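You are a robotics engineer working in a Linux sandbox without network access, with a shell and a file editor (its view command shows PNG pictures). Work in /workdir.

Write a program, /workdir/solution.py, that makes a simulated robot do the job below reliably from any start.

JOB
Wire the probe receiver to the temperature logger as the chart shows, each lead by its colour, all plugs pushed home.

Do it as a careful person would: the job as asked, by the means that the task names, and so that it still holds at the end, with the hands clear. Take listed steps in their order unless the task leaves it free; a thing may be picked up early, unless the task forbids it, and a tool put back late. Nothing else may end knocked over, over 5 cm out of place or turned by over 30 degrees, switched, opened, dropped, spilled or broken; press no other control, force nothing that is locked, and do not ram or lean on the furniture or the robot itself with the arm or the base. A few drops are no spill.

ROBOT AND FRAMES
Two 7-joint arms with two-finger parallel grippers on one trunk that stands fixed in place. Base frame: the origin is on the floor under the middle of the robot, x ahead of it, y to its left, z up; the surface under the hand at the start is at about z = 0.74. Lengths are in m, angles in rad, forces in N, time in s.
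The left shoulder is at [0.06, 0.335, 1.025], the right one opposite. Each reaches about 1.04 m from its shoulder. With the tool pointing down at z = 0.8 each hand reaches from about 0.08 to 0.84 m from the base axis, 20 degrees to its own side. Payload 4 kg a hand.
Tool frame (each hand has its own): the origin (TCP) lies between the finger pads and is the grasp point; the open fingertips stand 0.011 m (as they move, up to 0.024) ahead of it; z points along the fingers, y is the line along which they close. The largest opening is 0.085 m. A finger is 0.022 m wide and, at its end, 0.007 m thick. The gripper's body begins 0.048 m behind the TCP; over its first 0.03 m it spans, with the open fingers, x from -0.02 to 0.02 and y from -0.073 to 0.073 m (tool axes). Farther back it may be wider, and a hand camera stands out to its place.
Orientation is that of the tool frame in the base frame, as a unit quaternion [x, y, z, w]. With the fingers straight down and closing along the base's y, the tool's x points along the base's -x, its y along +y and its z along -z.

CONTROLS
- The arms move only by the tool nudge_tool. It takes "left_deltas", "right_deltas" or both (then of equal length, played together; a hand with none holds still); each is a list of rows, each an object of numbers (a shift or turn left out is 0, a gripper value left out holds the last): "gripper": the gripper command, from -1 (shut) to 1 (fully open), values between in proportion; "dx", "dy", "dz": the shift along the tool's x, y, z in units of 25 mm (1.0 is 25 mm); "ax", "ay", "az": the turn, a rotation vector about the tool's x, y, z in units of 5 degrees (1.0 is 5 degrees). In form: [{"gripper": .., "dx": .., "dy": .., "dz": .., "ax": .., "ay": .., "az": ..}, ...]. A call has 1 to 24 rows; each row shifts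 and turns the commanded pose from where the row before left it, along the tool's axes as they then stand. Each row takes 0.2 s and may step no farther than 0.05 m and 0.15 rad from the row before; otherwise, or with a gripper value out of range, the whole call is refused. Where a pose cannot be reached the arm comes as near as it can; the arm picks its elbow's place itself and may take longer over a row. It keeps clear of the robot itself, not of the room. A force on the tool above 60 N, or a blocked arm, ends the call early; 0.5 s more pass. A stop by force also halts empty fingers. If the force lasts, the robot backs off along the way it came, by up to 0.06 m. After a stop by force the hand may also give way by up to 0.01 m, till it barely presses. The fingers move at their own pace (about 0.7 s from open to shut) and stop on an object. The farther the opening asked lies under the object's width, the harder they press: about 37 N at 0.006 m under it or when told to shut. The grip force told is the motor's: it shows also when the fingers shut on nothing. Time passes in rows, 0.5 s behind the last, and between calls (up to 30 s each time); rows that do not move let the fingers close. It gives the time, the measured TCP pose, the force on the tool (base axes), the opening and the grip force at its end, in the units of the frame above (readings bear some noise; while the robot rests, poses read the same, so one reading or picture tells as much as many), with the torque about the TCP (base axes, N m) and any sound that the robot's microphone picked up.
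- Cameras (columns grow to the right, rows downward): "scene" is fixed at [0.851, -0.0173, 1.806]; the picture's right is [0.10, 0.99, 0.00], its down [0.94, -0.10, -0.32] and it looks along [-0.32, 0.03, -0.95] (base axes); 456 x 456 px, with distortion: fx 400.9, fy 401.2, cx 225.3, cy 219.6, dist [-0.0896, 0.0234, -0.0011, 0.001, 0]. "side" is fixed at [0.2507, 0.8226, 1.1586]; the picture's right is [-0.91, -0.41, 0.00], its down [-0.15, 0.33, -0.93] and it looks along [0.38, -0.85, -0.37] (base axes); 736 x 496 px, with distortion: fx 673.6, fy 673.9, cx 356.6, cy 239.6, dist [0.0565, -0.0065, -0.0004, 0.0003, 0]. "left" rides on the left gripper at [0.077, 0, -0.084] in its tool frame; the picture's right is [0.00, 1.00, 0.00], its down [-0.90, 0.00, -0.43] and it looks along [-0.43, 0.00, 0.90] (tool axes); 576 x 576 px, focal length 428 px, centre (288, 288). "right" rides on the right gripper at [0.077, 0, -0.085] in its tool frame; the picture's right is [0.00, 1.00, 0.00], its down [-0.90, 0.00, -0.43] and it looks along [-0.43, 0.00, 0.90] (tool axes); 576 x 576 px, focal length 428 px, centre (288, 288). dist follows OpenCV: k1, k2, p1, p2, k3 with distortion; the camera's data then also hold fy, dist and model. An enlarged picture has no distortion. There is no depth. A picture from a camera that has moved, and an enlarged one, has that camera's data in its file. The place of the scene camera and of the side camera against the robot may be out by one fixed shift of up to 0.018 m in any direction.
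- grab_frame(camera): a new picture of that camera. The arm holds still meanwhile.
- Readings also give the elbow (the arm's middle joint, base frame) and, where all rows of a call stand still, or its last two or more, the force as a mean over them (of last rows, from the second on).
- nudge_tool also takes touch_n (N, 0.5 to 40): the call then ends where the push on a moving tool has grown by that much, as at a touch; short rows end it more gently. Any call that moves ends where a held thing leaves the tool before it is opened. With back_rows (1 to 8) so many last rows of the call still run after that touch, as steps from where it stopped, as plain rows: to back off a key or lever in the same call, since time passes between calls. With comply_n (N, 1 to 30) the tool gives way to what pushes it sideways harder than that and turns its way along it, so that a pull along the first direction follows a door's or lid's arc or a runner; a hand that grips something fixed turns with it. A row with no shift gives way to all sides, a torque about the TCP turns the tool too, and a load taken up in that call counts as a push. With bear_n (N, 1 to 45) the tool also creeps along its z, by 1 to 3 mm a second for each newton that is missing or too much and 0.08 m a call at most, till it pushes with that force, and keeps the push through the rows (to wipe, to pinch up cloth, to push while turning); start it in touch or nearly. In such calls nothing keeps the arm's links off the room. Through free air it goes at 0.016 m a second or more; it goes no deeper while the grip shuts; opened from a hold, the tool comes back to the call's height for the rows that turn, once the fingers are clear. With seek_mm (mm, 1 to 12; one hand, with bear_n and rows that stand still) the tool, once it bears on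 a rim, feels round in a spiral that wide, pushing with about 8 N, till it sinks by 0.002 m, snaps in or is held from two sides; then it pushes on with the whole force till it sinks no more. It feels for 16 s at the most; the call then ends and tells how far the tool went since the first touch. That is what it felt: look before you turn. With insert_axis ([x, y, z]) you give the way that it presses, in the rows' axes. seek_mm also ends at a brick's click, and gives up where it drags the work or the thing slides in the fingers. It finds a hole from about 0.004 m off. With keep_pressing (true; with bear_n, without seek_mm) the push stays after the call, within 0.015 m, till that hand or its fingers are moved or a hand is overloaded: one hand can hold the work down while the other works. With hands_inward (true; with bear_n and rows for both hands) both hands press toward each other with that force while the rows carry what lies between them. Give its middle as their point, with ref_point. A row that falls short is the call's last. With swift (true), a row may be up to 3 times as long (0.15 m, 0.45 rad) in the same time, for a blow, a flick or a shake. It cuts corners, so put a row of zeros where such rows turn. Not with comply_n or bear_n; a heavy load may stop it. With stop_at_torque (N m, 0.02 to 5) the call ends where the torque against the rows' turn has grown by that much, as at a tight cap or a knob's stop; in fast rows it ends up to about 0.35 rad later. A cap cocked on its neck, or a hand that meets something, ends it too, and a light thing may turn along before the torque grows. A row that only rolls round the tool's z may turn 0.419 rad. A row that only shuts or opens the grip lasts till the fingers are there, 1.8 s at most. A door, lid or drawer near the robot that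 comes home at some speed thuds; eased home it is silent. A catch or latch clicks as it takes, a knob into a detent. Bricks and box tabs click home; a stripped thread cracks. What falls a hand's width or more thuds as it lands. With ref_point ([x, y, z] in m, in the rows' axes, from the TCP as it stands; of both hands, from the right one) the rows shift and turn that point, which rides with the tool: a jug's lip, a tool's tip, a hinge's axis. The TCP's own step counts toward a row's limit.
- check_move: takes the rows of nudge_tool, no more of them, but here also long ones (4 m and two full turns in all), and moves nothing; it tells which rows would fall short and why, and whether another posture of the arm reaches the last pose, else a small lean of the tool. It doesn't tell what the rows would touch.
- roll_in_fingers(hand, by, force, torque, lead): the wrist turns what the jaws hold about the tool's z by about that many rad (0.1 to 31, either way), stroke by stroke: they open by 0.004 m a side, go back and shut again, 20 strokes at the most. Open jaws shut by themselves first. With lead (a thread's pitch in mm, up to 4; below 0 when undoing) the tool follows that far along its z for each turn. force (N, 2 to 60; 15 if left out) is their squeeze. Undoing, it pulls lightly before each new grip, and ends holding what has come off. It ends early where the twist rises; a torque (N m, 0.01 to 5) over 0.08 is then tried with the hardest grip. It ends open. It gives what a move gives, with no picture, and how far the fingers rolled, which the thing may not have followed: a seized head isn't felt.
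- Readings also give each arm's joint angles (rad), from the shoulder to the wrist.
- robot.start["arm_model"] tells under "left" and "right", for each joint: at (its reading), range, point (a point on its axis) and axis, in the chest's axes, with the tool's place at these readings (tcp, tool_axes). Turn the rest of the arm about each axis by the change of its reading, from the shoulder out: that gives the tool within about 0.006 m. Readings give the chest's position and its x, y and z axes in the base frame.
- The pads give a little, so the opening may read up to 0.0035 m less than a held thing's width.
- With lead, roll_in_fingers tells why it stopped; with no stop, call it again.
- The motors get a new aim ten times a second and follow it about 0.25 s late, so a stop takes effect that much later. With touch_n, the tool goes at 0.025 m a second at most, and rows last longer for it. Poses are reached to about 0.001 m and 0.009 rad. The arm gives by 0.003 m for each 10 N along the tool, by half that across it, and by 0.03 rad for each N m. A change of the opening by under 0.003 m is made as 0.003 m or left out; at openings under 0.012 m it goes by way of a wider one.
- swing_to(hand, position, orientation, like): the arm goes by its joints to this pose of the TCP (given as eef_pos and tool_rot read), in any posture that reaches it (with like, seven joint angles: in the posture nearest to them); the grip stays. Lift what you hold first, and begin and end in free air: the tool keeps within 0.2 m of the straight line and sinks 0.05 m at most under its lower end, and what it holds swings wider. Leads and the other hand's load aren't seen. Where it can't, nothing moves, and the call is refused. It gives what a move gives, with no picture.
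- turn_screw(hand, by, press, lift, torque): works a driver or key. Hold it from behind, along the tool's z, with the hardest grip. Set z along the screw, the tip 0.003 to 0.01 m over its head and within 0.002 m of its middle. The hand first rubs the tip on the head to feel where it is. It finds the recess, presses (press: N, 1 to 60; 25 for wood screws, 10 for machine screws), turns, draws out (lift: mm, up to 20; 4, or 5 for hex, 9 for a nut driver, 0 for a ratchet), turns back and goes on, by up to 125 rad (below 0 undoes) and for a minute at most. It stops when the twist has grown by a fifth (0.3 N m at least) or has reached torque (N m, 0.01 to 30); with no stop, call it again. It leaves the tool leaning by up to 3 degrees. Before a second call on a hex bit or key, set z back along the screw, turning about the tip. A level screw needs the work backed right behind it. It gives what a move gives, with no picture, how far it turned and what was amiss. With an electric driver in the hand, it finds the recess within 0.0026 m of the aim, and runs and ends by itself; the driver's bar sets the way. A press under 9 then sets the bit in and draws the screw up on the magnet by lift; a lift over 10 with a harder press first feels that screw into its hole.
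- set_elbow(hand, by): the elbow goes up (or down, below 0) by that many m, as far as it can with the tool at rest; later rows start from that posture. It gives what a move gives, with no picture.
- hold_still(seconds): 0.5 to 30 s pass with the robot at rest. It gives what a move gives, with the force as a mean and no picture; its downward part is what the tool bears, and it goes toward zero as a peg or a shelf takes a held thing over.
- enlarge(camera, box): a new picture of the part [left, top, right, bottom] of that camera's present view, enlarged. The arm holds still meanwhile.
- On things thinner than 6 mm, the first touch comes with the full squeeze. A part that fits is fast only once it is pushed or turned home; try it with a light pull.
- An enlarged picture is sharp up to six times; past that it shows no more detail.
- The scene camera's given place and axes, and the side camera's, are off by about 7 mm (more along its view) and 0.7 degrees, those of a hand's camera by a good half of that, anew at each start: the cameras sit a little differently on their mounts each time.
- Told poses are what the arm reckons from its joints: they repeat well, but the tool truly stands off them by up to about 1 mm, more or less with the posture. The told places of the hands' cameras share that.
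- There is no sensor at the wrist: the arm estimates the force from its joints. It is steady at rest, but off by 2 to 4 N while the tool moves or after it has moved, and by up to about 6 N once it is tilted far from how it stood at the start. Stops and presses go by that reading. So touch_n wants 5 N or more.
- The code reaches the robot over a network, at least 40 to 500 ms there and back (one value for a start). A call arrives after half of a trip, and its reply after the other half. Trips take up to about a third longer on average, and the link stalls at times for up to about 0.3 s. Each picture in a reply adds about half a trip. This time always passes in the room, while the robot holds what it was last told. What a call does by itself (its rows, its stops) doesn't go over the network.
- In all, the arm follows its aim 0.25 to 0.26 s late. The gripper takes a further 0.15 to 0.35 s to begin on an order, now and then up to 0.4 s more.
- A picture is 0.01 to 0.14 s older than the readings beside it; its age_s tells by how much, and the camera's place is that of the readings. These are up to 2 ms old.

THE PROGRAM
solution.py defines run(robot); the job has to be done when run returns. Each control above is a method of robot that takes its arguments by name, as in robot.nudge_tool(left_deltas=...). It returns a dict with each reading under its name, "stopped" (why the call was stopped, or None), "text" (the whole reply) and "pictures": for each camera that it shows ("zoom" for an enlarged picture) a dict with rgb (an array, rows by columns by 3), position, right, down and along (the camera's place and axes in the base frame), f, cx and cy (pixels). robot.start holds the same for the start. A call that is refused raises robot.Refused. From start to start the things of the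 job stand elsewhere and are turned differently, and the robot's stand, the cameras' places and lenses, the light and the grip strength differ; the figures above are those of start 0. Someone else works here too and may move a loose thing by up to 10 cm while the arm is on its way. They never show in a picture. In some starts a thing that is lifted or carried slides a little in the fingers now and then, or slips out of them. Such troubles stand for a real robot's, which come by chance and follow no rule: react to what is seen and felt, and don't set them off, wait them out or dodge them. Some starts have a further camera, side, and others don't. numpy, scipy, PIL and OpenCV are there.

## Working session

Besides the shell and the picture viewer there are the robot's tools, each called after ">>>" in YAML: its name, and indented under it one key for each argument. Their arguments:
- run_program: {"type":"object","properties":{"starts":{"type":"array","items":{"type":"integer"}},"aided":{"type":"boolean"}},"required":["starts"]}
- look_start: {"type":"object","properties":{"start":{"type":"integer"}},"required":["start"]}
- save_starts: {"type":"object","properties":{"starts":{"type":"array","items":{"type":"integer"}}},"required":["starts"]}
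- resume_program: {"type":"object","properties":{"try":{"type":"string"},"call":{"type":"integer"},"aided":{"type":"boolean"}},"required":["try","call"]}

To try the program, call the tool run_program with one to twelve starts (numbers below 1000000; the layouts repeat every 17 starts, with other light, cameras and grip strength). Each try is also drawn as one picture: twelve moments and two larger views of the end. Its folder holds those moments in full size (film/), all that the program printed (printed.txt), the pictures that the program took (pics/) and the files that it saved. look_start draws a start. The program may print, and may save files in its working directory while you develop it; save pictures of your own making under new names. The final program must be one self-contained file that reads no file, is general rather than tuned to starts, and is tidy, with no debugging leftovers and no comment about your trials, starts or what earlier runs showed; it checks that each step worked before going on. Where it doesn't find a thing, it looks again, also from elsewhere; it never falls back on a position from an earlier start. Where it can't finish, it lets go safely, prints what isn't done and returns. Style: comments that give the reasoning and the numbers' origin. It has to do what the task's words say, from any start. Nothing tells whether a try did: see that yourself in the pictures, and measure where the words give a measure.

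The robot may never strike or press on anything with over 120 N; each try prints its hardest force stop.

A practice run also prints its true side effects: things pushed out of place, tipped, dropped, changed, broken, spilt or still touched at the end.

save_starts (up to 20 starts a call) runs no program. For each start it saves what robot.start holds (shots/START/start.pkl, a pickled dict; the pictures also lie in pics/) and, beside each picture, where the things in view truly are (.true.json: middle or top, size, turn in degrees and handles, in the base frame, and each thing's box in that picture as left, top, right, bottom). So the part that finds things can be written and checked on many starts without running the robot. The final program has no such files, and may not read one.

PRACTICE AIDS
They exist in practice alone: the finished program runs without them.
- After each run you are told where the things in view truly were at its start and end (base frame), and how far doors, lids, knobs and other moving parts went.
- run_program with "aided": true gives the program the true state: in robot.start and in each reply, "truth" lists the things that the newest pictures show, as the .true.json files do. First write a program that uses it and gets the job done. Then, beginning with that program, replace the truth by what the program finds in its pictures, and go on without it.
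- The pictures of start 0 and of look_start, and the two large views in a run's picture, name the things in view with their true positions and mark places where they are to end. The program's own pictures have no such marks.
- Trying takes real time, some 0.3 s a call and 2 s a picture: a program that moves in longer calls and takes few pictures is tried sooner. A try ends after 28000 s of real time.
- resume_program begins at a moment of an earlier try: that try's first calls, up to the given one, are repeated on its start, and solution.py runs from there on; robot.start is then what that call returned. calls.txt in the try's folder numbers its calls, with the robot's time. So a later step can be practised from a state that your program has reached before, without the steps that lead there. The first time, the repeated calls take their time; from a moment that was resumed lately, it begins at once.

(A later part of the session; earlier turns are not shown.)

View /workdir/v/a.png

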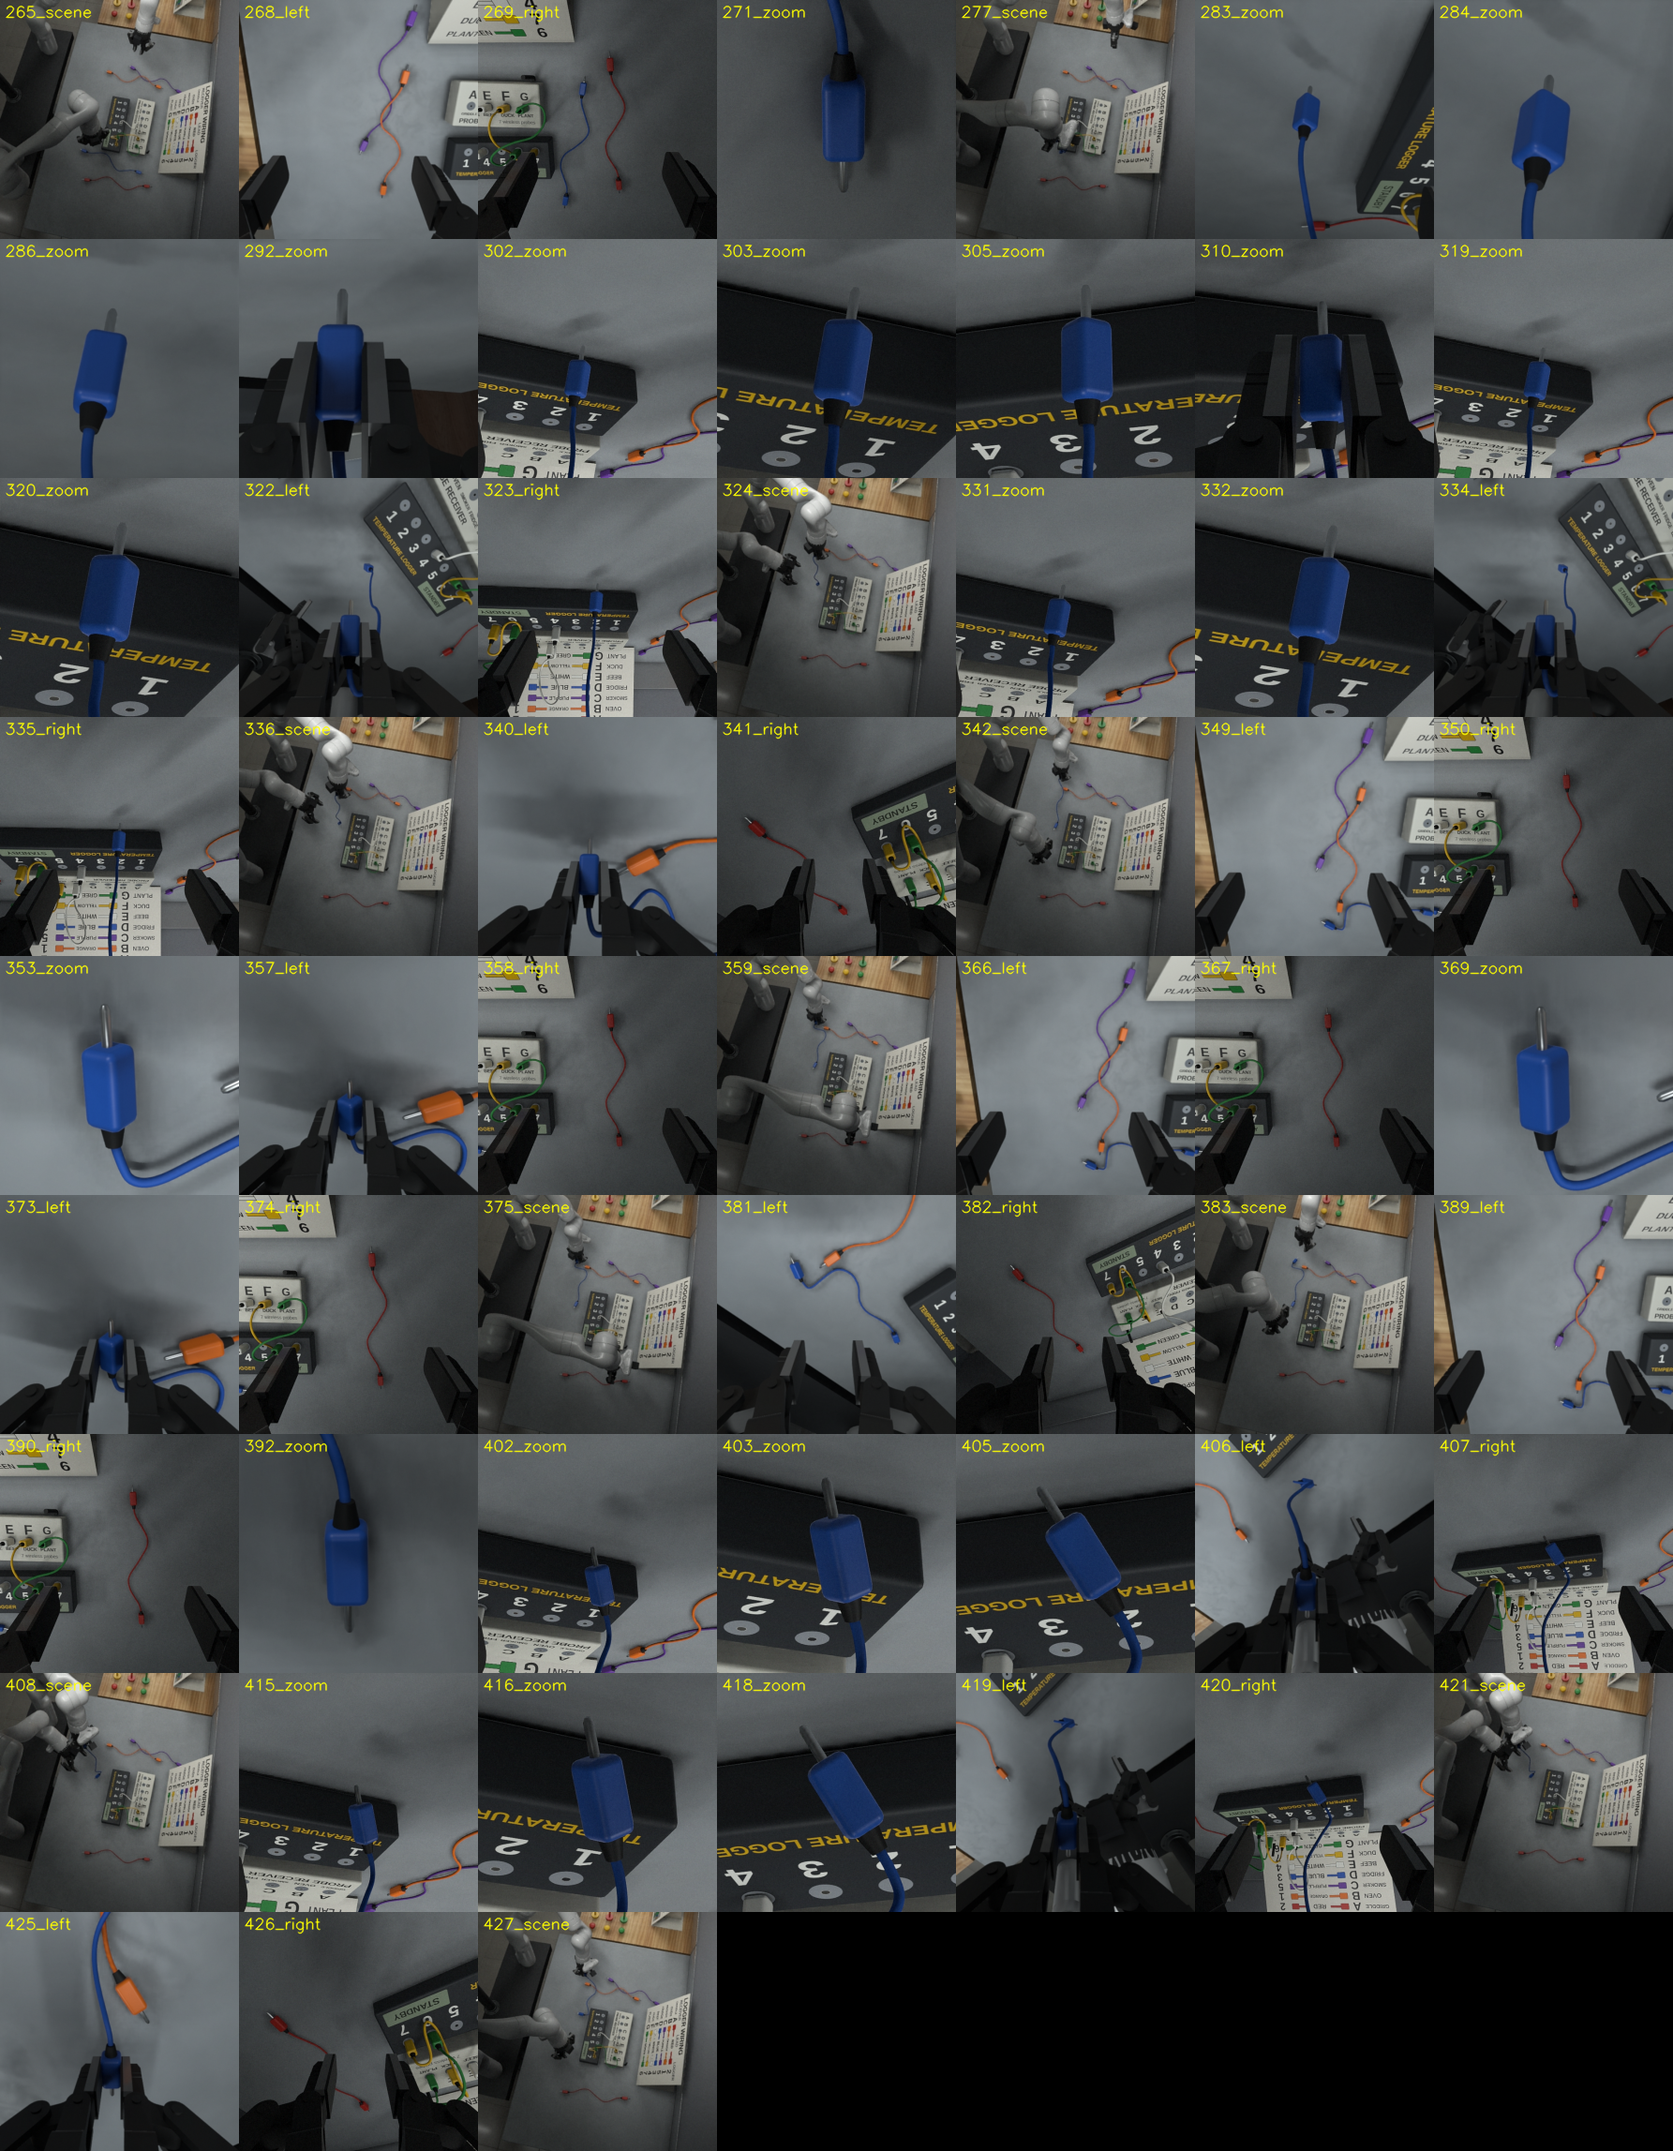

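```bash
cd /workdir && ls && wc -l src/*.py && cat src/a_base.py src/m_arm.py
```

```text
__pycache__
at.py
build.sh
dev.py
exp1.py
kin0.py
lib0.py
pics
res.py
runs
shots
sm.sh
solution.py
src
start0
t1.py
t10.py
t11.py
t2.py
t3.py
t4.py
t5.py
t6.py
t7.py
t8.py
t9.py
v
  165 src/a_base.py
  142 src/b_sockets.py
  280 src/d_plugs.py
   84 src/e_chart.py
  132 src/m_arm.py
  576 src/n_job.py
 1379 total
from collections import namedtuple

import cv2
import numpy as np
from scipy.linalg import block_diag
from scipy.optimize import least_squares, linear_sum_assignment
from scipy.spatial.transform import Rotation

UP = np.array([0.0, 0.0, 1.0])
HANDS = ("left", "right")
OTHER = {"left": "right", "right": "left"}
SIDE = {"left": 1.0, "right": -1.0}

TABLE_Z = 0.74
BOX_HEIGHT = 0.041
SOCKETS = 7
PITCH = 0.038
RING_RADIUS = 0.009
CAMERA_AT = np.array([0.077, 0.0, -0.084])
CAMERA_AXES = np.array([[0, 1, 0], [-0.903, 0, -0.43], [-0.43, 0, 0.903]]).T
FOCAL = 428
WIDE_OPEN = 0.085
np.set_printoptions(precision=4, suppress=True, linewidth=220)  # DEV


def log(*a):  # DEV
    print(*a, file=open("trace.txt", "a"))  # DEV


def unit(v):
    v = np.asarray(v, float)
    return v / np.linalg.norm(v)


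def heading(degrees):
    a = np.radians(degrees)
    return np.array([np.cos(a), np.sin(a), 0.0])


def azimuth(v):
    return float(np.degrees(np.arctan2(v[1], v[0])))


def wrap(degrees, about=0.0):
    return (degrees - about + 180.0) % 360.0 - 180.0 + about


def turn(rotvec):
    return Rotation.from_rotvec(rotvec).as_matrix()


def rotvec(matrix):
    return Rotation.from_matrix(matrix).as_rotvec()


def tool_axes(yaw, lean=0.0):
    """Fingers down with the camera toward `yaw`; `lean` lays the wrist over to that side."""
    side, a = heading(yaw), np.radians(lean)
    z = -UP * np.cos(a) - side * np.sin(a)
    x = side * np.cos(a) - UP * np.sin(a)
    return np.column_stack([x, np.cross(z, x), z])


class Camera:
    """What is learnt about a hand's camera: its colour gain and its mounting error (shift, then turn)."""

    def __init__(self, picture):
        # The upper half of a hand's first picture is mostly grey table, which is scaled to 110.
        self.gain = 110 / np.maximum(np.median(picture["rgb"][:300].reshape(-1, 3), 0), 1)
        self.mount = np.zeros(6)


class View:
    """A picture, freed of its camera's colour cast, with the pinhole model that goes with it."""

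    def __init__(self, picture, camera):
        self.camera = camera
        self.rgb = (picture["rgb"] * camera.gain).astype(np.float32)
        self.size = np.array(self.rgb.shape[1::-1])
        # The told centre counts from the picture's corner, OpenCV from the first pixel's middle.
        self.K = np.array([[picture["f"], 0, picture["cx"] - 0.5], [0, picture["f"], picture["cy"] - 0.5], [0, 0, 1]])
        u, _, vt = np.linalg.svd(np.column_stack([picture[k] for k in ("right", "down", "along")]))
        self.told = np.asarray(picture["position"], float), u @ vt
        self.blurred = {}
        self.correct()

    def correct(self):
        position, axes = self.told
        self.position = position + axes @ self.camera.mount[:3]
        self.axes = axes @ turn(self.camera.mount[3:])

    def smoothed(self, step):
        """The picture smoothed for sampling every `step` pixels, and the step in colour that its grain still makes."""
        level = max(0, int(round(2 * np.log2(2 * step))))
        if level not in self.blurred:
            image = cv2.GaussianBlur(self.rgb, (0, 0), 0.5 * 2 ** (level / 2))
            coarse = image[::2 + level, ::2 + level]
            # Second differences leave smooth shading out; they are root three times as noisy as first ones.
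            rough = np.linalg.norm(np.diff(coarse, 2, axis=1), axis=-1)
            self.blurred[level] = image, np.percentile(rough, 30) / 0.77 / np.sqrt(3)
        return self.blurred[level]

    def project(self, points):
        c = (np.asarray(points) - self.position) @ self.axes @ self.K.T
        return c[..., :2] / np.maximum(c[..., 2:], 1e-3)

    def ray(self, pixels):
        pixels = np.asarray(pixels, float)
        d = np.concatenate([pixels, np.ones(pixels.shape[:-1] + (1,))], -1)
        d = d @ np.linalg.inv(self.K).T @ self.axes.T
        return d / np.linalg.norm(d, axis=-1, keepdims=True)

    def at_height(self, pixels, z):
        d = self.ray(pixels)
        return self.position + d * (z - self.position[2]) / d[..., 2:]

    def flatten(self, origin, across, down, size, image=None):
        """Resamples the plane whose pixel (column, row) lies at origin + column*across + row*down."""
        H = self.K @ self.axes.T @ np.column_stack([across, down, origin - self.position])
        flags = cv2.INTER_LINEAR | cv2.WARP_INVERSE_MAP
        flat = cv2.warpPerspective(self.rgb if image is None else image, H, size, flags=flags)
        seen = cv2.warpPerspective(np.full(self.rgb.shape[:2], 255, np.uint8), H, size, flags=flags) == 255
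        columns, rows = np.arange(size[0]), np.arange(size[1])[:, None]
        return flat, seen & (H[2, 0] * columns + H[2, 1] * rows + H[2, 2] > 0)


class Plan:
    """A level rectangle seen from above, upright for the robot: x runs up, y to the left."""

    def __init__(self, low, high, z, step):
        self.origin = np.array([high[0], high[1], z])
        self.across, self.down = np.array([0, -step, 0.0]), np.array([-step, 0, 0.0])
        self.size = int((high[1] - low[1]) / step) + 1, int((high[0] - low[0]) / step) + 1
        self.step = step

    def draw(self, view, image=None):
        return view.flatten(self.origin, self.across, self.down, self.size, image)

    def place(self, pixels):
        pixels = np.asarray(pixels, float)
        return self.origin + pixels[..., :1] * self.across + pixels[..., 1:] * self.down

    def pixel(self, points):
        d = self.origin - np.asarray(points, float)
        return np.stack([d[..., 1], d[..., 0]], -1) / self.step


def sample(image, pixels):
    """Bilinear samples of an image at an array of (column, row)."""
    flat = np.asarray(pixels, np.float32).reshape(-1, 2)
    count = len(flat)
    flat = np.concatenate([flat, np.zeros((-count % 1024, 2), np.float32)]).reshape(-1, 1024, 2)
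    got = cv2.remap(image, flat, None, cv2.INTER_LINEAR, borderMode=cv2.BORDER_REPLICATE)
    return got.reshape((-1,) + image.shape[2:])[:count].reshape(np.shape(pixels)[:-1] + image.shape[2:])


def grey(rgb):
    return rgb.astype(np.float32).mean(-1)


def peaks(score, least, spacing):
    """(column, row) of the local maxima of a score map, the best first."""
    top = cv2.dilate(score, np.ones((spacing, spacing), np.uint8))
    rows, columns = np.nonzero((score >= top) & (score > least))
    return np.column_stack([columns, rows])[np.argsort(-score[rows, columns])]


# ---------------------------------------------------------------- moving

def yaw_of(axes):
    """The tool's heading, counted so that a turn never crosses the stop of the wrist's last joint."""
    return wrap(azimuth(axes[:, 1]) + 90, 60)


def shifted(pose, by):
    return pose[0] + by, pose[1]


def backed(pose, by):
    return shifted(pose, -by * pose[1][:, 2])


def split_turn(a, b):
    """The turn from one pose to another, as a turn about the vertical and a rest about the tool's axes."""
    swivel = np.radians(yaw_of(b[1]) - yaw_of(a[1])) * UP
    return swivel, rotvec(a[1].T @ turn(-swivel) @ b[1])


def row_between(a, b):
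    shift = a[1].T @ (b[0] - a[0]) / 0.025
    spin = np.degrees(rotvec(a[1].T @ b[1])) / 5
    return dict(zip(("dx", "dy", "dz", "ax", "ay", "az"), map(float, np.r_[shift, spin])))


def grip_command(opening):
    return float(np.clip(2 * opening / WIDE_OPEN - 1, -1, 1))


class Arms:
    """The two arms: turns lists of poses into rows, and keeps the latest readings."""

    def __init__(self, robot):
        self.robot = robot
        self.reading = robot.start
        self.cameras = {hand: Camera(robot.start["pictures"][hand]) for hand in HANDS}

    def pose(self, hand):
        return (np.array(self.reading[hand + "_eef_pos"], float),
                Rotation.from_quat(self.reading[hand + "_tool_rot"]).as_matrix())

    def width(self, hand):
        return self.reading[hand + "_grip_width"]

    def force(self, hand):
        return np.array(self.reading[hand + "_wrist_force"], float)

    def look(self, hand, at=None, radius=0.04):
        """A picture from a hand's camera; with `at`, an enlarged one of a ball round that place."""
        if at is None:
            reply = self.robot.grab_frame(camera=hand)
            self.truth(reply)  # DEV
            return View(reply["pictures"][hand], self.cameras[hand])
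        position, axes = self.pose(hand)
        x, y, z = CAMERA_AXES.T @ (axes.T @ (at - position) - CAMERA_AT)
        half = int(np.clip(FOCAL * radius / z, 48, 288))
        middle = np.clip(288 + FOCAL * np.array([x, y]) / z, half, 576 - half).astype(int)
        reply = self.robot.enlarge(camera=hand, box=[*map(int, middle - half), *map(int, middle + half)])
        self.truth(reply)  # DEV
        return View(reply["pictures"]["zoom"], self.cameras[hand])

    def truth(self, reply):  # DEV
        self.last_truth = reply.get("truth")  # DEV
        self.count = getattr(self, "count", 0) + 1  # DEV
        log("   pic", self.count)  # DEV

    def swing(self, hand, pose, like):
        """Goes to a pose by the joints, ending in the posture nearest to `like`."""
        self.reading = self.robot.swing_to(hand=hand, position=[float(v) for v in pose[0]], like=like,
                                           orientation=[float(v) for v in Rotation.from_matrix(pose[1]).as_quat()])
        self.trace([hand])  # DEV

    def nudge(self, rows, **options):
        self.reading = self.robot.nudge_tool(**{hand + "_deltas": some for hand, some in rows.items()}, **options)

    def rows(self, paths, step):
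        """Rows that play {hand: [pose, ...]} together, leg by leg; `step` is a row's length, or one for each leg."""
        tracks = {hand: [self.pose(hand)] for hand in paths}
        poses = list(zip(*paths.values()))
        for ends, length in zip(poses, np.broadcast_to(step, len(poses))):
            legs = [(track, track[-1], end, *split_turn(track[-1], end)) for track, end in zip(tracks.values(), ends)]
            # A row may turn 0.15 rad.
            count = max(max(np.linalg.norm(b[0] - a[0]) / length, np.linalg.norm(a[1].T @ swivel + rest) / 0.12)
                        for _, a, b, swivel, rest in legs)
            for share in np.linspace(0, 1, max(1, int(np.ceil(count))) + 1)[1:]:
                for track, a, b, swivel, rest in legs:
                    track.append((a[0] + share * (b[0] - a[0]), turn(share * swivel) @ a[1] @ turn(share * rest)))
        self.tracks = tracks  # DEV
        return {hand: [row_between(a, b) for a, b in zip(track, track[1:])] for hand, track in tracks.items()}

    def can_move(self, paths):
        reply = self.robot.check_move(**{hand + "_deltas": rows[:24] for hand, rows in self.rows(paths, 0.04).items()})
        log("   CHECK", reply["text"][:300])  # DEV
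        return "short by" not in reply["text"]

    def move(self, paths, step=0.04, opening=None, **options):
        """Tells whether the hands got to the end of their paths."""
        rows = self.rows(paths, step)
        if opening is not None:
            for some in rows.values():
                some[0]["gripper"] = grip_command(opening)
        for first in range(0, max(map(len, rows.values())), 24):
            self.nudge({hand: some[first:first + 24] for hand, some in rows.items()}, **options)
            self.trace(paths, self.tracks, first + 24)  # DEV
            if self.reading["stopped"] or "out of reach" in self.reading["text"]:
                return False
        return True

    def grip(self, hands, opening):
        self.nudge({hand: [{"gripper": grip_command(opening)}] for hand in hands})
        self.trace(hands)  # DEV

    def press(self, hand, force, aside=np.zeros(3), rows=5, **options):
        """Shifts `aside`, bears straight down with that force and keeps it up; tells whether something snapped."""
        pose = self.pose(hand)
        self.nudge({hand: [row_between(pose, shifted(pose, aside))] + [{}] * (rows - 1)}, bear_n=force,
                   insert_axis=[float(v) for v in pose[1].T @ -UP], **options)
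        return "snap" in self.reading["text"]

    def trace(self, hands, tracks=None, last=None):  # DEV
        r = self.reading  # DEV
        extra = [l for l in r["text"].split("\n") if not l.startswith(("stops so far", "clock", "left_", "right_", "chest", "left joints", "right joints"))]  # DEV
        for h in hands:  # DEV
            p = self.pose(h)[0]  # DEV
            e = "" if tracks is None else ((p - tracks[h][min(last, len(tracks[h]) - 1)][0]) * 1000).round(1)  # DEV
            log("   t", r["clock"], h, p, e, "F", r[h + "_wrist_force"], "w", r[h + "_grip_width"], "q", np.round(r[h + "_joint angles"], 2))  # DEV
        if extra:  # DEV
            log("   NOTE", r["clock"], extra)  # DEV
```

```bash
cd /workdir && sed -n 1,420p src/n_job.py
```

```text
LEAN = 40
BOX = {"left": "receiver", "right": "logger"}
SOCKET_HEADING = {"left": 90, "right": 180}
STATION_HEADING = {"left": 78, "right": 184}
GRIP_HEADINGS = {"left": range(56, 105, 6), "right": range(158, 207, 6)}
HOLDING_HEADING = {"left": 50, "right": 200}
POSTURE = [0, 0.62, 0, 1.0, 0, 1.35, 0]
SHOULDER = np.array([0.06, 0.335, 1.025])
HOLD = (0.016, 0.009)
FINGER_CORNER = np.array([0.011, 0, 0.024])


class Trouble(Exception):
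    pass


def eye_pose(target, yaw, lean, distance):
    axes = tool_axes(yaw, lean)
    return target - axes @ (CAMERA_AT + distance * CAMERA_AXES[:, 2]), axes


def hold_pose(plug, yaw):
    a = plug.axis
    side = unit(heading(yaw) - a * (a @ heading(yaw)))
    c, s = np.cos(np.radians(LEAN)), np.sin(np.radians(LEAN))
    x, z = c * side + s * a, c * a - s * side
    return plug.centre - HOLD[0] * a + HOLD[1] * side, np.column_stack([x, np.cross(z, x), z])


def lean_of(held):
    return float(np.degrees(np.arctan2(held.axis[0], held.axis[2])))


def fit_for_socket(held):
    clearance = BODY[2] - (FINGER_CORNER - held.centre) @ held.axis
    return (held.score > 0.4 and abs(lean_of(held) - LEAN) < 13 and 0.002 < clearance < 0.012
            and abs(held.centre[0] - 0.002) < 0.007)


def hang(held, axes):
    """From the TCP to the tip of the plug that hangs from a held one."""
    plug = held.out_of((np.zeros(3), axes))
    bend = np.arccos(plug.axis[2]) / 2
    out = unit(-plug.axis * [1, 1, 0] + 1e-3 * axes[:, 2] * [1, 1, 0])
    return plug.centre - 0.022 * plug.axis + 0.04 * np.sin(bend) * out - (0.327 - 0.045 * (1 - np.cos(bend))) * UP


def rest_pose(hand):
    return eye_pose(np.array([0.62, 0.31 * SIDE[hand], TABLE_Z]), 0, -10, 0.42)


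class Job:
    def __init__(self, robot):
        self.robot, self.arms = robot, Arms(robot)
        self.held = {}
        self.colour = None
        self.tried = []
        self.done = []

    def go(self, paths, **options):
        arrived = self.arms.move(paths, **options)
        for hand in [hand for hand in self.held if self.arms.width(hand) < 0.009]:
            del self.held[hand]
            raise Trouble("the plug left the fingers")
        if not arrived:
            raise Trouble("a move was stopped")

    def park(self, hands):
        self.go({hand: [rest_pose(hand)] for hand in hands}, opening=WIDE_OPEN)
        for hand in hands:
            if abs(np.subtract(self.arms.reading[hand + "_joint angles"], POSTURE)).max() > 0.5:
                self.arms.swing(hand, rest_pose(hand), POSTURE)

    def survey(self, shift):
        """Measures both rows of sockets and the cameras' mounts, and reads the chart."""
        arms = self.arms
        z = TABLE_Z + BOX_HEIGHT
        rings = []

        def sight(hand, pose):
            self.go({hand: [pose]})
            view = arms.look(hand)
            rings.extend(find_rings(view, middle[:2] - (0.18, 0.3), middle[:2] + (0.18, 0.3), z))
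            return view

        # The first pictures say roughly where to look; without that, at the middle of the bench.
        first = [View(self.robot.start["pictures"][hand], arms.cameras[hand]) for hand in HANDS]
        seen = [ring for view in first for ring in find_rings(view, (0.4, -0.35), (0.85, 0.35), z)]
        places = [ring.place for ring in seen if ring.box == "logger"]
        middle = (np.median(places, 0) + [0.02, 0, 0] if len(places) > 3 else np.array([0.61, -0.02, z])) + shift
        for hand in HANDS:
            arms.swing(hand, rest_pose(hand), POSTURE)
        tops = [sight("left", eye_pose(middle, 0, -10, 0.33 + np.linalg.norm(shift)))]
        rows = {box: whole_row([ring for ring in rings if ring.box == box]) for box in BOX.values()}
        if None in rows.values():
            raise Trouble("a row of sockets is not wholly in view")
        middle = (rows["logger"].centre + rows["receiver"].centre) / 2
        tops.append(sight("left", eye_pose(middle, 90, 0, 0.30)))
        sight("left", eye_pose(middle, 90, LEAN, 0.24))
        self.park(["left"])
        tops.append(sight("right", eye_pose(middle, 20, -10, 0.32)))
        tops.append(sight("right", eye_pose(middle, 100, 0, 0.30)))
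        sight("right", eye_pose(middle, 180, 0, 0.30))
        charts = [sight("right", (middle + [-0.09, y, 0.18] + shift / 2, tool_axes(180, LEAN + 3))) for y in (0.0, -0.07)]
        sight("right", eye_pose(middle, 180, LEAN, 0.24))
        self.go({"right": [eye_pose(middle - [0.05, 0.15, 0], 100, 0, 0.36)]})
        self.rows = adjust(rings, rows, list(arms.cameras.values()))
        for view in tops + charts:
            view.correct()
        log("ROWS", [(r.centre.tolist(), float(r.yaw)) for r in self.rows.values()], "MOUNT", [c.mount.tolist() for c in arms.cameras.values()])  # DEV
        # If a box was moved meanwhile, the rings of whole views lie off its row.
        for box, row in self.rows.items():
            for view in {ring.view for ring in rings}:
                gaps = [row.nearest(view.at_height(ring.pixel, row.centre[2]))[1]
                        for ring in rings if ring.box == box and ring.view is view]
                if len(gaps) > 4 and np.percentile(gaps, 30) > 0.002:
                    raise Trouble("the sightings of the sockets disagree")
        self.prints = {box: np.median([top_print(view, row, box) for view in tops], 0) for box, row in self.rows.items()}
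        labels = {box: [socket_labels(view, row, box) for view in tops] for box, row in self.rows.items()}
        self.wiring = read_chart([line for view in charts for line in chart_lines(view, self.rows["receiver"])], labels)
        log(self.wiring)  # DEV
        if self.wiring is None:
            raise Trouble("the chart cannot be read")

    def track(self, views):
        """Follows the boxes if they have been moved; tells whether both were recognised."""
        found = True
        for box, known in self.rows.items():
            row, match = track_box(views, known, box, self.prints[box])
            moved = np.linalg.norm(row.sockets - known.sockets, axis=1).max()
            log("TRACK", box, "match %.2f moved %.1f" % (match, moved * 1000))  # DEV
            if match < 0.22:
                found = False
            elif moved > 0.005:
                self.rows[box] = row
        return found

    def look_at_boxes(self):
        """Tracks the boxes in a view of their own, with the left hand's camera; the right keeps within a lead's length."""
        look = eye_pose(sum(row.centre for row in self.rows.values()) / 2, 90, 5, 0.4)
        paths = {"left": [look]}
        if self.held:
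            paths["right"] = [(look[0] + [-0.17, -0.12, -0.02], tool_axes(175, LEAN))]
        self.go(paths, step=0.025)
        self.track([self.arms.look("left")])

    def choose_station(self):
        """Free table before the boxes where a lead may hang, as near the robot's middle as there is room."""
        places = [np.array([x, 0.02 + y, TABLE_Z]) for x in np.arange(0.41, 0.5, 0.01) for y in np.arange(-0.28, 0.29, 0.02)]

        def cramped(place):
            room = min(row.clearance(place, box) for box, row in self.rows.items())
            return 20 * max(0.05 - room, 0) + 1.5 * max(0.09 - room, 0) + abs(place[1] - 0.02) - 0.1 * place[0]

        self.station = min(places, key=cramped)

    def show(self, what, plug):  # DEV
        t = [x for x in self.arms.last_truth or [] if x["name"] == self.colour + " plug"]  # DEV
        t = min(t, key=lambda x: np.linalg.norm(x["centre"] - plug.centre), default=None)  # DEV
        mid = plug.centre + 0.003 * plug.axis  # DEV
        log(what, self.colour, plug.centre, plug.axis, "tilt %.1f roll %.0f score %.2f" % (np.degrees(np.arccos(-plug.axis[2])), azimuth(plug.axes[:, 0]) % 90, plug.score), t and ("TRUE", ((mid - t["centre"]) * 1000).round(1), t["yaw"], t.get("tilt")))  # DEV

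    def awkwardness(self, plug):
        """What speaks against picking this plug up; 1 and more rules it out."""
        ahead, left, _ = self.rows["receiver"].local(plug.centre)
        if (ahead > 0.03 and abs(left) < 0.29) or np.hypot(*plug.centre[:2]) > 0.86:
            return 1.0
        room = min(row.clearance(plug.centre, box) for box, row in self.rows.items())
        if room < 0.01:
            return 1.0
        failures = sum(np.linalg.norm(plug.centre - place) < 0.015 for place in self.tried)
        return (2 * max(0.9 - plug.score, 0) + 0.5 * max(plug.centre[0] - 0.45, 0)
                + 10 * max(0.04 - room, 0) + 0.25 * failures)

    def find(self):
        arms = self.arms
        self.park(HANDS)
        views = [arms.look(hand) for hand in HANDS]
        if not self.track(views):
            self.look_at_boxes()
            self.park(["left"])
        self.choose_station()
        plugs = lying_plugs(views[0], self.colour, (0.3, 0), (1.0, 0.62)) + lying_plugs(views[1], self.colour, (0.3, -0.62), (1.0, 0))
        for p in plugs:  # DEV
            if p.score > 0.5: self.show("LYING %.2f" % self.awkwardness(p), p)  # DEV
        plug = min(plugs, key=self.awkwardness, default=None)
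        if plug is not None and self.awkwardness(plug) < 0.6:
            return plug
        for hand, x, y in (("left", 0.45, 0.08), ("right", 0.45, -0.08), ("left", 0.5, 0.48), ("right", 0.5, -0.48)):
            self.go({hand: [eye_pose(np.array([x, y, TABLE_Z]), 0, -10, 0.36)]})
            plugs += lying_plugs(arms.look(hand), self.colour, (x - 0.25, y - 0.25), (x + 0.3, y + 0.25))
            self.park([hand])
            plug = min(plugs, key=self.awkwardness, default=None)
            if plug is not None and self.awkwardness(plug) < 0.6:
                return plug
        if plug is None or self.awkwardness(plug) >= 1:
            raise Trouble("no plug of the lead is to be seen")
        return plug

    def pick(self):
        arms = self.arms
        plug = self.find()
        self.tried.append(plug.centre)
        hand = "left" if plug.centre[1] > 0 else "right"
        self.go({hand: [(plug.centre + 0.11 * UP, tool_axes(wrap(2 * azimuth(plug.axis)) / 2))]}, opening=0.045)
        plug = fit_lying(arms.look(hand, plug.centre), plug, self.colour)
        self.show("CLOSE", plug)  # DEV
        if plug.score < 0.5:
            raise Trouble("the plug is no longer there")
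        pose = np.r_[plug.centre[:2], TABLE_Z + 0.029], tool_axes(wrap(2 * azimuth(plug.axis)) / 2)
        self.go({hand: [shifted(pose, 0.025 * UP)]}, opening=0.028)
        self.go({hand: [pose]}, step=0.005, touch_n=10)
        arms.grip([hand], 0)
        if abs(arms.width(hand) - 0.014) > 0.003:
            raise Trouble("the fingers missed the plug")
        self.held[hand] = plug.into(arms.pose(hand))

    def way_in(self, hand):
        """From a hand's own side to the station, passing wide of a lead that hangs there."""
        gate = self.station + 0.16 * heading(90 if hand == "left" else 228) + 0.16 * UP
        return [(self.station + [0.03, 0.22 * SIDE[hand], 0.2], tool_axes(STATION_HEADING[hand] - 30, 10)),
                (gate, tool_axes(STATION_HEADING[hand], 15))]

    def take_hanging(self, hand):
        arms, holder, colour = self.arms, OTHER[hand], self.colour
        held, pose = self.held[holder], arms.pose(holder)
        crosswise = abs(lean_of(held)) > 70
        if crosswise:
            axes = tool_axes(40 * SIDE[holder] * np.sign(held.axis[0]))
        else:
            axes = tool_axes(HOLDING_HEADING[holder], lean_of(held) - 35)
        touching = self.station - hang(held, axes), axes
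        if np.linalg.norm((pose[0] - touching[0])[:2]) > 0.12:
            top = np.r_[(pose[0] - 0.11 * crosswise * held.out_of(pose).axis)[:2], touching[0][2] + 0.12]
            top[0] = np.clip(top[0], 0.45, 0.66)
            laid_back = turn([0, -0.35 * (top[0] > 0.52), 0]) @ pose[1]
            self.go({holder: [shifted(pose, 0.05 * UP), (top - 0.14 * UP, laid_back), (top, laid_back)]}, step=0.025)
            self.robot.grab_frame(camera="scene")  # DEV
            self.go({holder: [(np.r_[self.station[0], top[1:]], axes), shifted(touching, 0.12 * UP)]}, step=0.02)
        self.go({holder: [shifted(touching, 0.03 * UP)]}, step=0.025)
        expected = self.station + 0.055 * UP
        look = eye_pose(expected, STATION_HEADING[hand] + 17, 30, 0.24)
        self.go({hand: self.way_in(hand) + [look]}, opening=WIDE_OPEN)
        self.go({holder: [shifted(touching, rise * UP) for rise in (-0.04, -0.02, 0.01, 0.028)]}, step=(0.02, 0.005, 0.0015, 0.003))
        guesses = hanging_guesses(arms.look(hand, expected, 0.085), colour, expected)
        if not guesses or guesses[0].score < 0.5:
            raise Trouble("the hanging plug is not to be seen")
        self.show("GUESS", guesses[0])  # DEV
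        first = arms.look(hand, guesses[0].centre)
        self.go({hand: [eye_pose(guesses[0].centre, STATION_HEADING[hand] - 17, 32, 0.23)]})
        plug = fit_hanging([first, arms.look(hand, guesses[0].centre)], guesses[0], colour)
        self.show("HANG", plug)  # DEV
        log("   hang miss", plug.tip - arms.pose(holder)[0] - hang(self.held[holder], arms.pose(holder)[1]), "exit", -arms.pose(holder)[1] @ self.held[holder].axis)  # DEV
        if plug.score < 0.45 or plug.axis[2] > -0.8:
            raise Trouble("the plug does not hang free")
        def askew(yaw):
            return abs(wrap(4 * (azimuth(plug.axes[:, 0]) - yaw))) / 4 + 0.4 * abs(yaw - STATION_HEADING[hand])

        for yaw in sorted(GRIP_HEADINGS[hand], key=askew):
            pose = hold_pose(plug, yaw)
            path = [shifted(pose, 0.05 * heading(yaw) + 0.02 * UP), shifted(pose, 0.03 * heading(yaw)), pose]
            if arms.can_move({hand: path}):
                break
        log("   yaw", yaw, "askew", askew(yaw))  # DEV
        self.go({hand: path[:2]}, opening=0.04)
        self.go({hand: [pose]}, step=0.01)
        arms.grip([hand], 0)
        if not 0.011 < arms.width(hand) < 0.02:
            raise Trouble("the fingers missed the plug")
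        held = plug.into(arms.pose(hand))
        self.held[hand] = Plug.along(held.centre * [1, 0, 1], held.axis * [1, 0, 1], np.array([0, 1.0, 0]))
        self.measure_held(hand)

    def measure_held(self, hand):
        pose = self.arms.pose(hand)
        view = self.arms.look(hand, self.held[hand].out_of(pose).centre, 0.036)
        held = self.held[hand] = fit_held(view, pose, self.held[hand], self.colour)
        log("HELD", hand, "in tool", (held.centre * 1000).round(1), "tip", (held.tip * 1000).round(1), "angle %.1f" % lean_of(held), "clear %.1f" % (1000 * (BODY[2] - (FINGER_CORNER - held.centre) @ held.axis)), "score %.2f" % held.score, "width", self.arms.width(hand), fit_for_socket(held))  # DEV

    def put_down(self, hand):
        """Lays one hand's plug on the table beside the station, while the other hand keeps its end."""
        arms, other = self.arms, OTHER[hand]
        out = np.array([0, SIDE[hand], 0])
        low = self.station + 0.11 * out + 0.045 * UP, arms.pose(hand)[1]
        aside = self.station - 0.05 * out + 0.09 * UP, tool_axes(STATION_HEADING[other], LEAN)
        above = np.r_[low[0][:2], min(arms.pose(hand)[0][2], low[0][2] + 0.2)], low[1]
        self.go({hand: [above, low], other: [aside, aside]}, step=0.025)
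        del self.held[hand]
        arms.grip([hand], 0.035)
        self.go({hand: [backed(low, 0.04), shifted(low, 0.15 * UP + 0.09 * out)]})

    def lay_down(self):
        """Lets go of the lead so that it lies on the table, from the station out to the holder's side."""
        arms = self.arms
        if len(self.held) == 2:
            self.carry_to_station()
            self.put_down("right")
        hand = next(iter(self.held))
        position, axes = arms.pose(hand)
        end = self.station + [0, 0.26 * SIDE[hand], 0.06]
        high = max(position[2], TABLE_Z + 0.36)
        self.go({hand: [(np.r_[position[:2], high], axes), (np.r_[self.station[:2], high], axes), (end, axes)]}, step=0.025)
        del self.held[hand]

    def socket(self, hand):
        return self.rows[BOX[hand]].sockets[self.wiring[self.colour][BOX[hand]]]

    def socket_pose(self, hand, height):
        held = self.held[hand]
        for yaw in self.rows[BOX[hand]].yaw + SOCKET_HEADING[hand] + np.arange(0, 36, 5):
            axes = tool_axes(yaw, lean_of(held))
            position = self.socket(hand) - axes @ held.tip
            if np.linalg.norm(position + 0.14 * UP - 0.31 * axes[:, 2] - SHOULDER * [1, SIDE[hand], 1]) < 0.72:
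                break
        return position + height * UP, axes

    def depth(self, hand):
        """How far the pin has gone into its socket."""
        return (self.socket(hand) - self.held[hand].out_of(self.arms.pose(hand)).tip)[2]

    def front_poses(self):
        return {"right": (self.station + [0.01, -0.04, 0.215], tool_axes(175, LEAN)),
                "left": (self.station + [0.07, 0.07, 0.215], tool_axes(STATION_HEADING["left"], LEAN))}

    def carry_to_station(self):
        front = self.front_poses()
        self.go({hand: [(np.r_[front[hand][0][:2], max(self.arms.pose(hand)[0][2], front[hand][0][2])], front[hand][1])]
                 for hand in HANDS}, step=0.025)

    def hover(self):
        above = {hand: self.socket_pose(hand, 0.14) for hand in HANDS}
        self.go({"left": [shifted(above["left"], [0, 0.04, 0]), shifted(above["left"], -0.09 * UP)],
                 "right": [shifted(above["right"], [-0.03, 0, 0]), shifted(above["right"], -0.09 * UP)]}, step=0.025)

    def rise(self):
        self.go({hand: [shifted(self.arms.pose(hand), 0.02 * UP), shifted(self.arms.pose(hand), (0.14 + self.depth(hand)) * UP)]
                 for hand in self.held}, step=(0.006, 0.025))

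    def sight_socket(self, hand):
        """Corrects a row by the ring under the hand; tells whether the ring is there."""
        box, socket = BOX[hand], self.socket(hand)
        view = self.arms.look(hand, socket, 0.05)
        rings = find_rings(view, socket[:2] - 0.03, socket[:2] + 0.03, socket[2])
        log("RING", hand, [(r.box, ((r.place - socket) * 1000).round(1)) for r in rings])  # DEV
        for ring in rings:
            if ring.box == box and np.linalg.norm(ring.place - socket) < 0.007:
                self.rows[box] = Row(*self.rows[box].centre + ring.place - socket, self.rows[box].yaw)
                return True
        return False

    def enter(self, hand):
        """Sets the pin into its hole as far as it goes freely."""
        for attempt in range(3):
            self.go({hand: [self.socket_pose(hand, 0.008), self.socket_pose(hand, 0.002)]}, step=0.004)
            self.arms.press(hand, 9, rows=8, **({"seek_mm": 5} if attempt else {}))
            self.seat("ENTER", hand)  # DEV
            if self.depth(hand) > 0.003:
                return True
            self.arms.press(hand, 1)
            self.go({hand: [shifted(self.arms.pose(hand), 0.015 * UP)]}, step=0.005)
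            self.measure_held(hand)
            if not fit_for_socket(self.held[hand]):
                break
        return False

    def push_home(self, hand):
        """Raises the push in steps until the plug snaps in or slides in the fingers; tells whether it snapped."""
        arms, given = self.arms, np.zeros(3)
        for force in (13, 18, 23, 28, 33, 39, 45):
            aside = 0.0005 * arms.force(hand) * [1, 1, 0]
            given += aside
            snapped = arms.press(hand, force, aside)
            self.seat("PUSH %d" % force, hand)  # DEV
            if snapped or self.depth(hand) > 0.016:
                break
        arms.press(hand, 1, -given, rows=6)
        self.seat("RELAX", hand)  # DEV
        return snapped

    def seat(self, what, hand):  # DEV
        r = self.arms.reading  # DEV
        log(what, hand, r["clock"], "tip", ((self.held[hand].out_of(self.arms.pose(hand)).tip - self.socket(hand)) * 1000).round(1), "F", r[hand + "_wrist_force"], "grip", r[hand + "_grip_force"], "SNAP" if "snap" in r["text"] else "", r["stopped"] or "")  # DEV

    def release(self, hand):
        del self.held[hand]
        self.arms.grip([hand], 0.026)
        self.go({hand: [backed(self.arms.pose(hand), 0.04)]}, step=0.012)

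    def confirm_home(self, hand, snapped):
        """Lets go and looks; a plug that still stands proud is gripped afresh and pushed again."""
        arms, socket = self.arms, self.socket(hand)
        for _ in range(4):
            yaw = yaw_of(arms.pose(hand)[1])
            self.release(hand)
            plug = fit_seated(arms.look(hand, socket + BODY[2] * UP), socket, self.colour)
            gap = plug.centre[2] - BODY[2] - socket[2]
            log("SEATED", hand, "gap %.1f score %.2f" % (gap * 1000, plug.score), ((plug.centre - socket) * 1000).round(1), snapped)  # DEV
            if plug.score < 0.5 or gap < (0.003 if snapped else 0.0015):
                return
            self.go({hand: [hold_pose(plug, yaw)]}, step=0.008)
            arms.grip([hand], 0)
            self.held[hand] = plug.into(arms.pose(hand))
            snapped = self.push_home(hand)
        self.release(hand)

    def set_in(self):
        arms = self.arms
        front = self.front_poses()
        self.go({hand: [(np.r_[front[hand][0][:2], (arms.pose(hand)[0][2] * 3 + front[hand][0][2]) / 4], front[hand][1]),
                        front[hand]] for hand in HANDS}, step=0.025)
        self.hover()
        if not all([self.sight_socket(hand) for hand in HANDS]):
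            self.rise()
            self.look_at_boxes()
            self.hover()
            for hand in HANDS:
                self.sight_socket(hand)
        for hand in HANDS:
```

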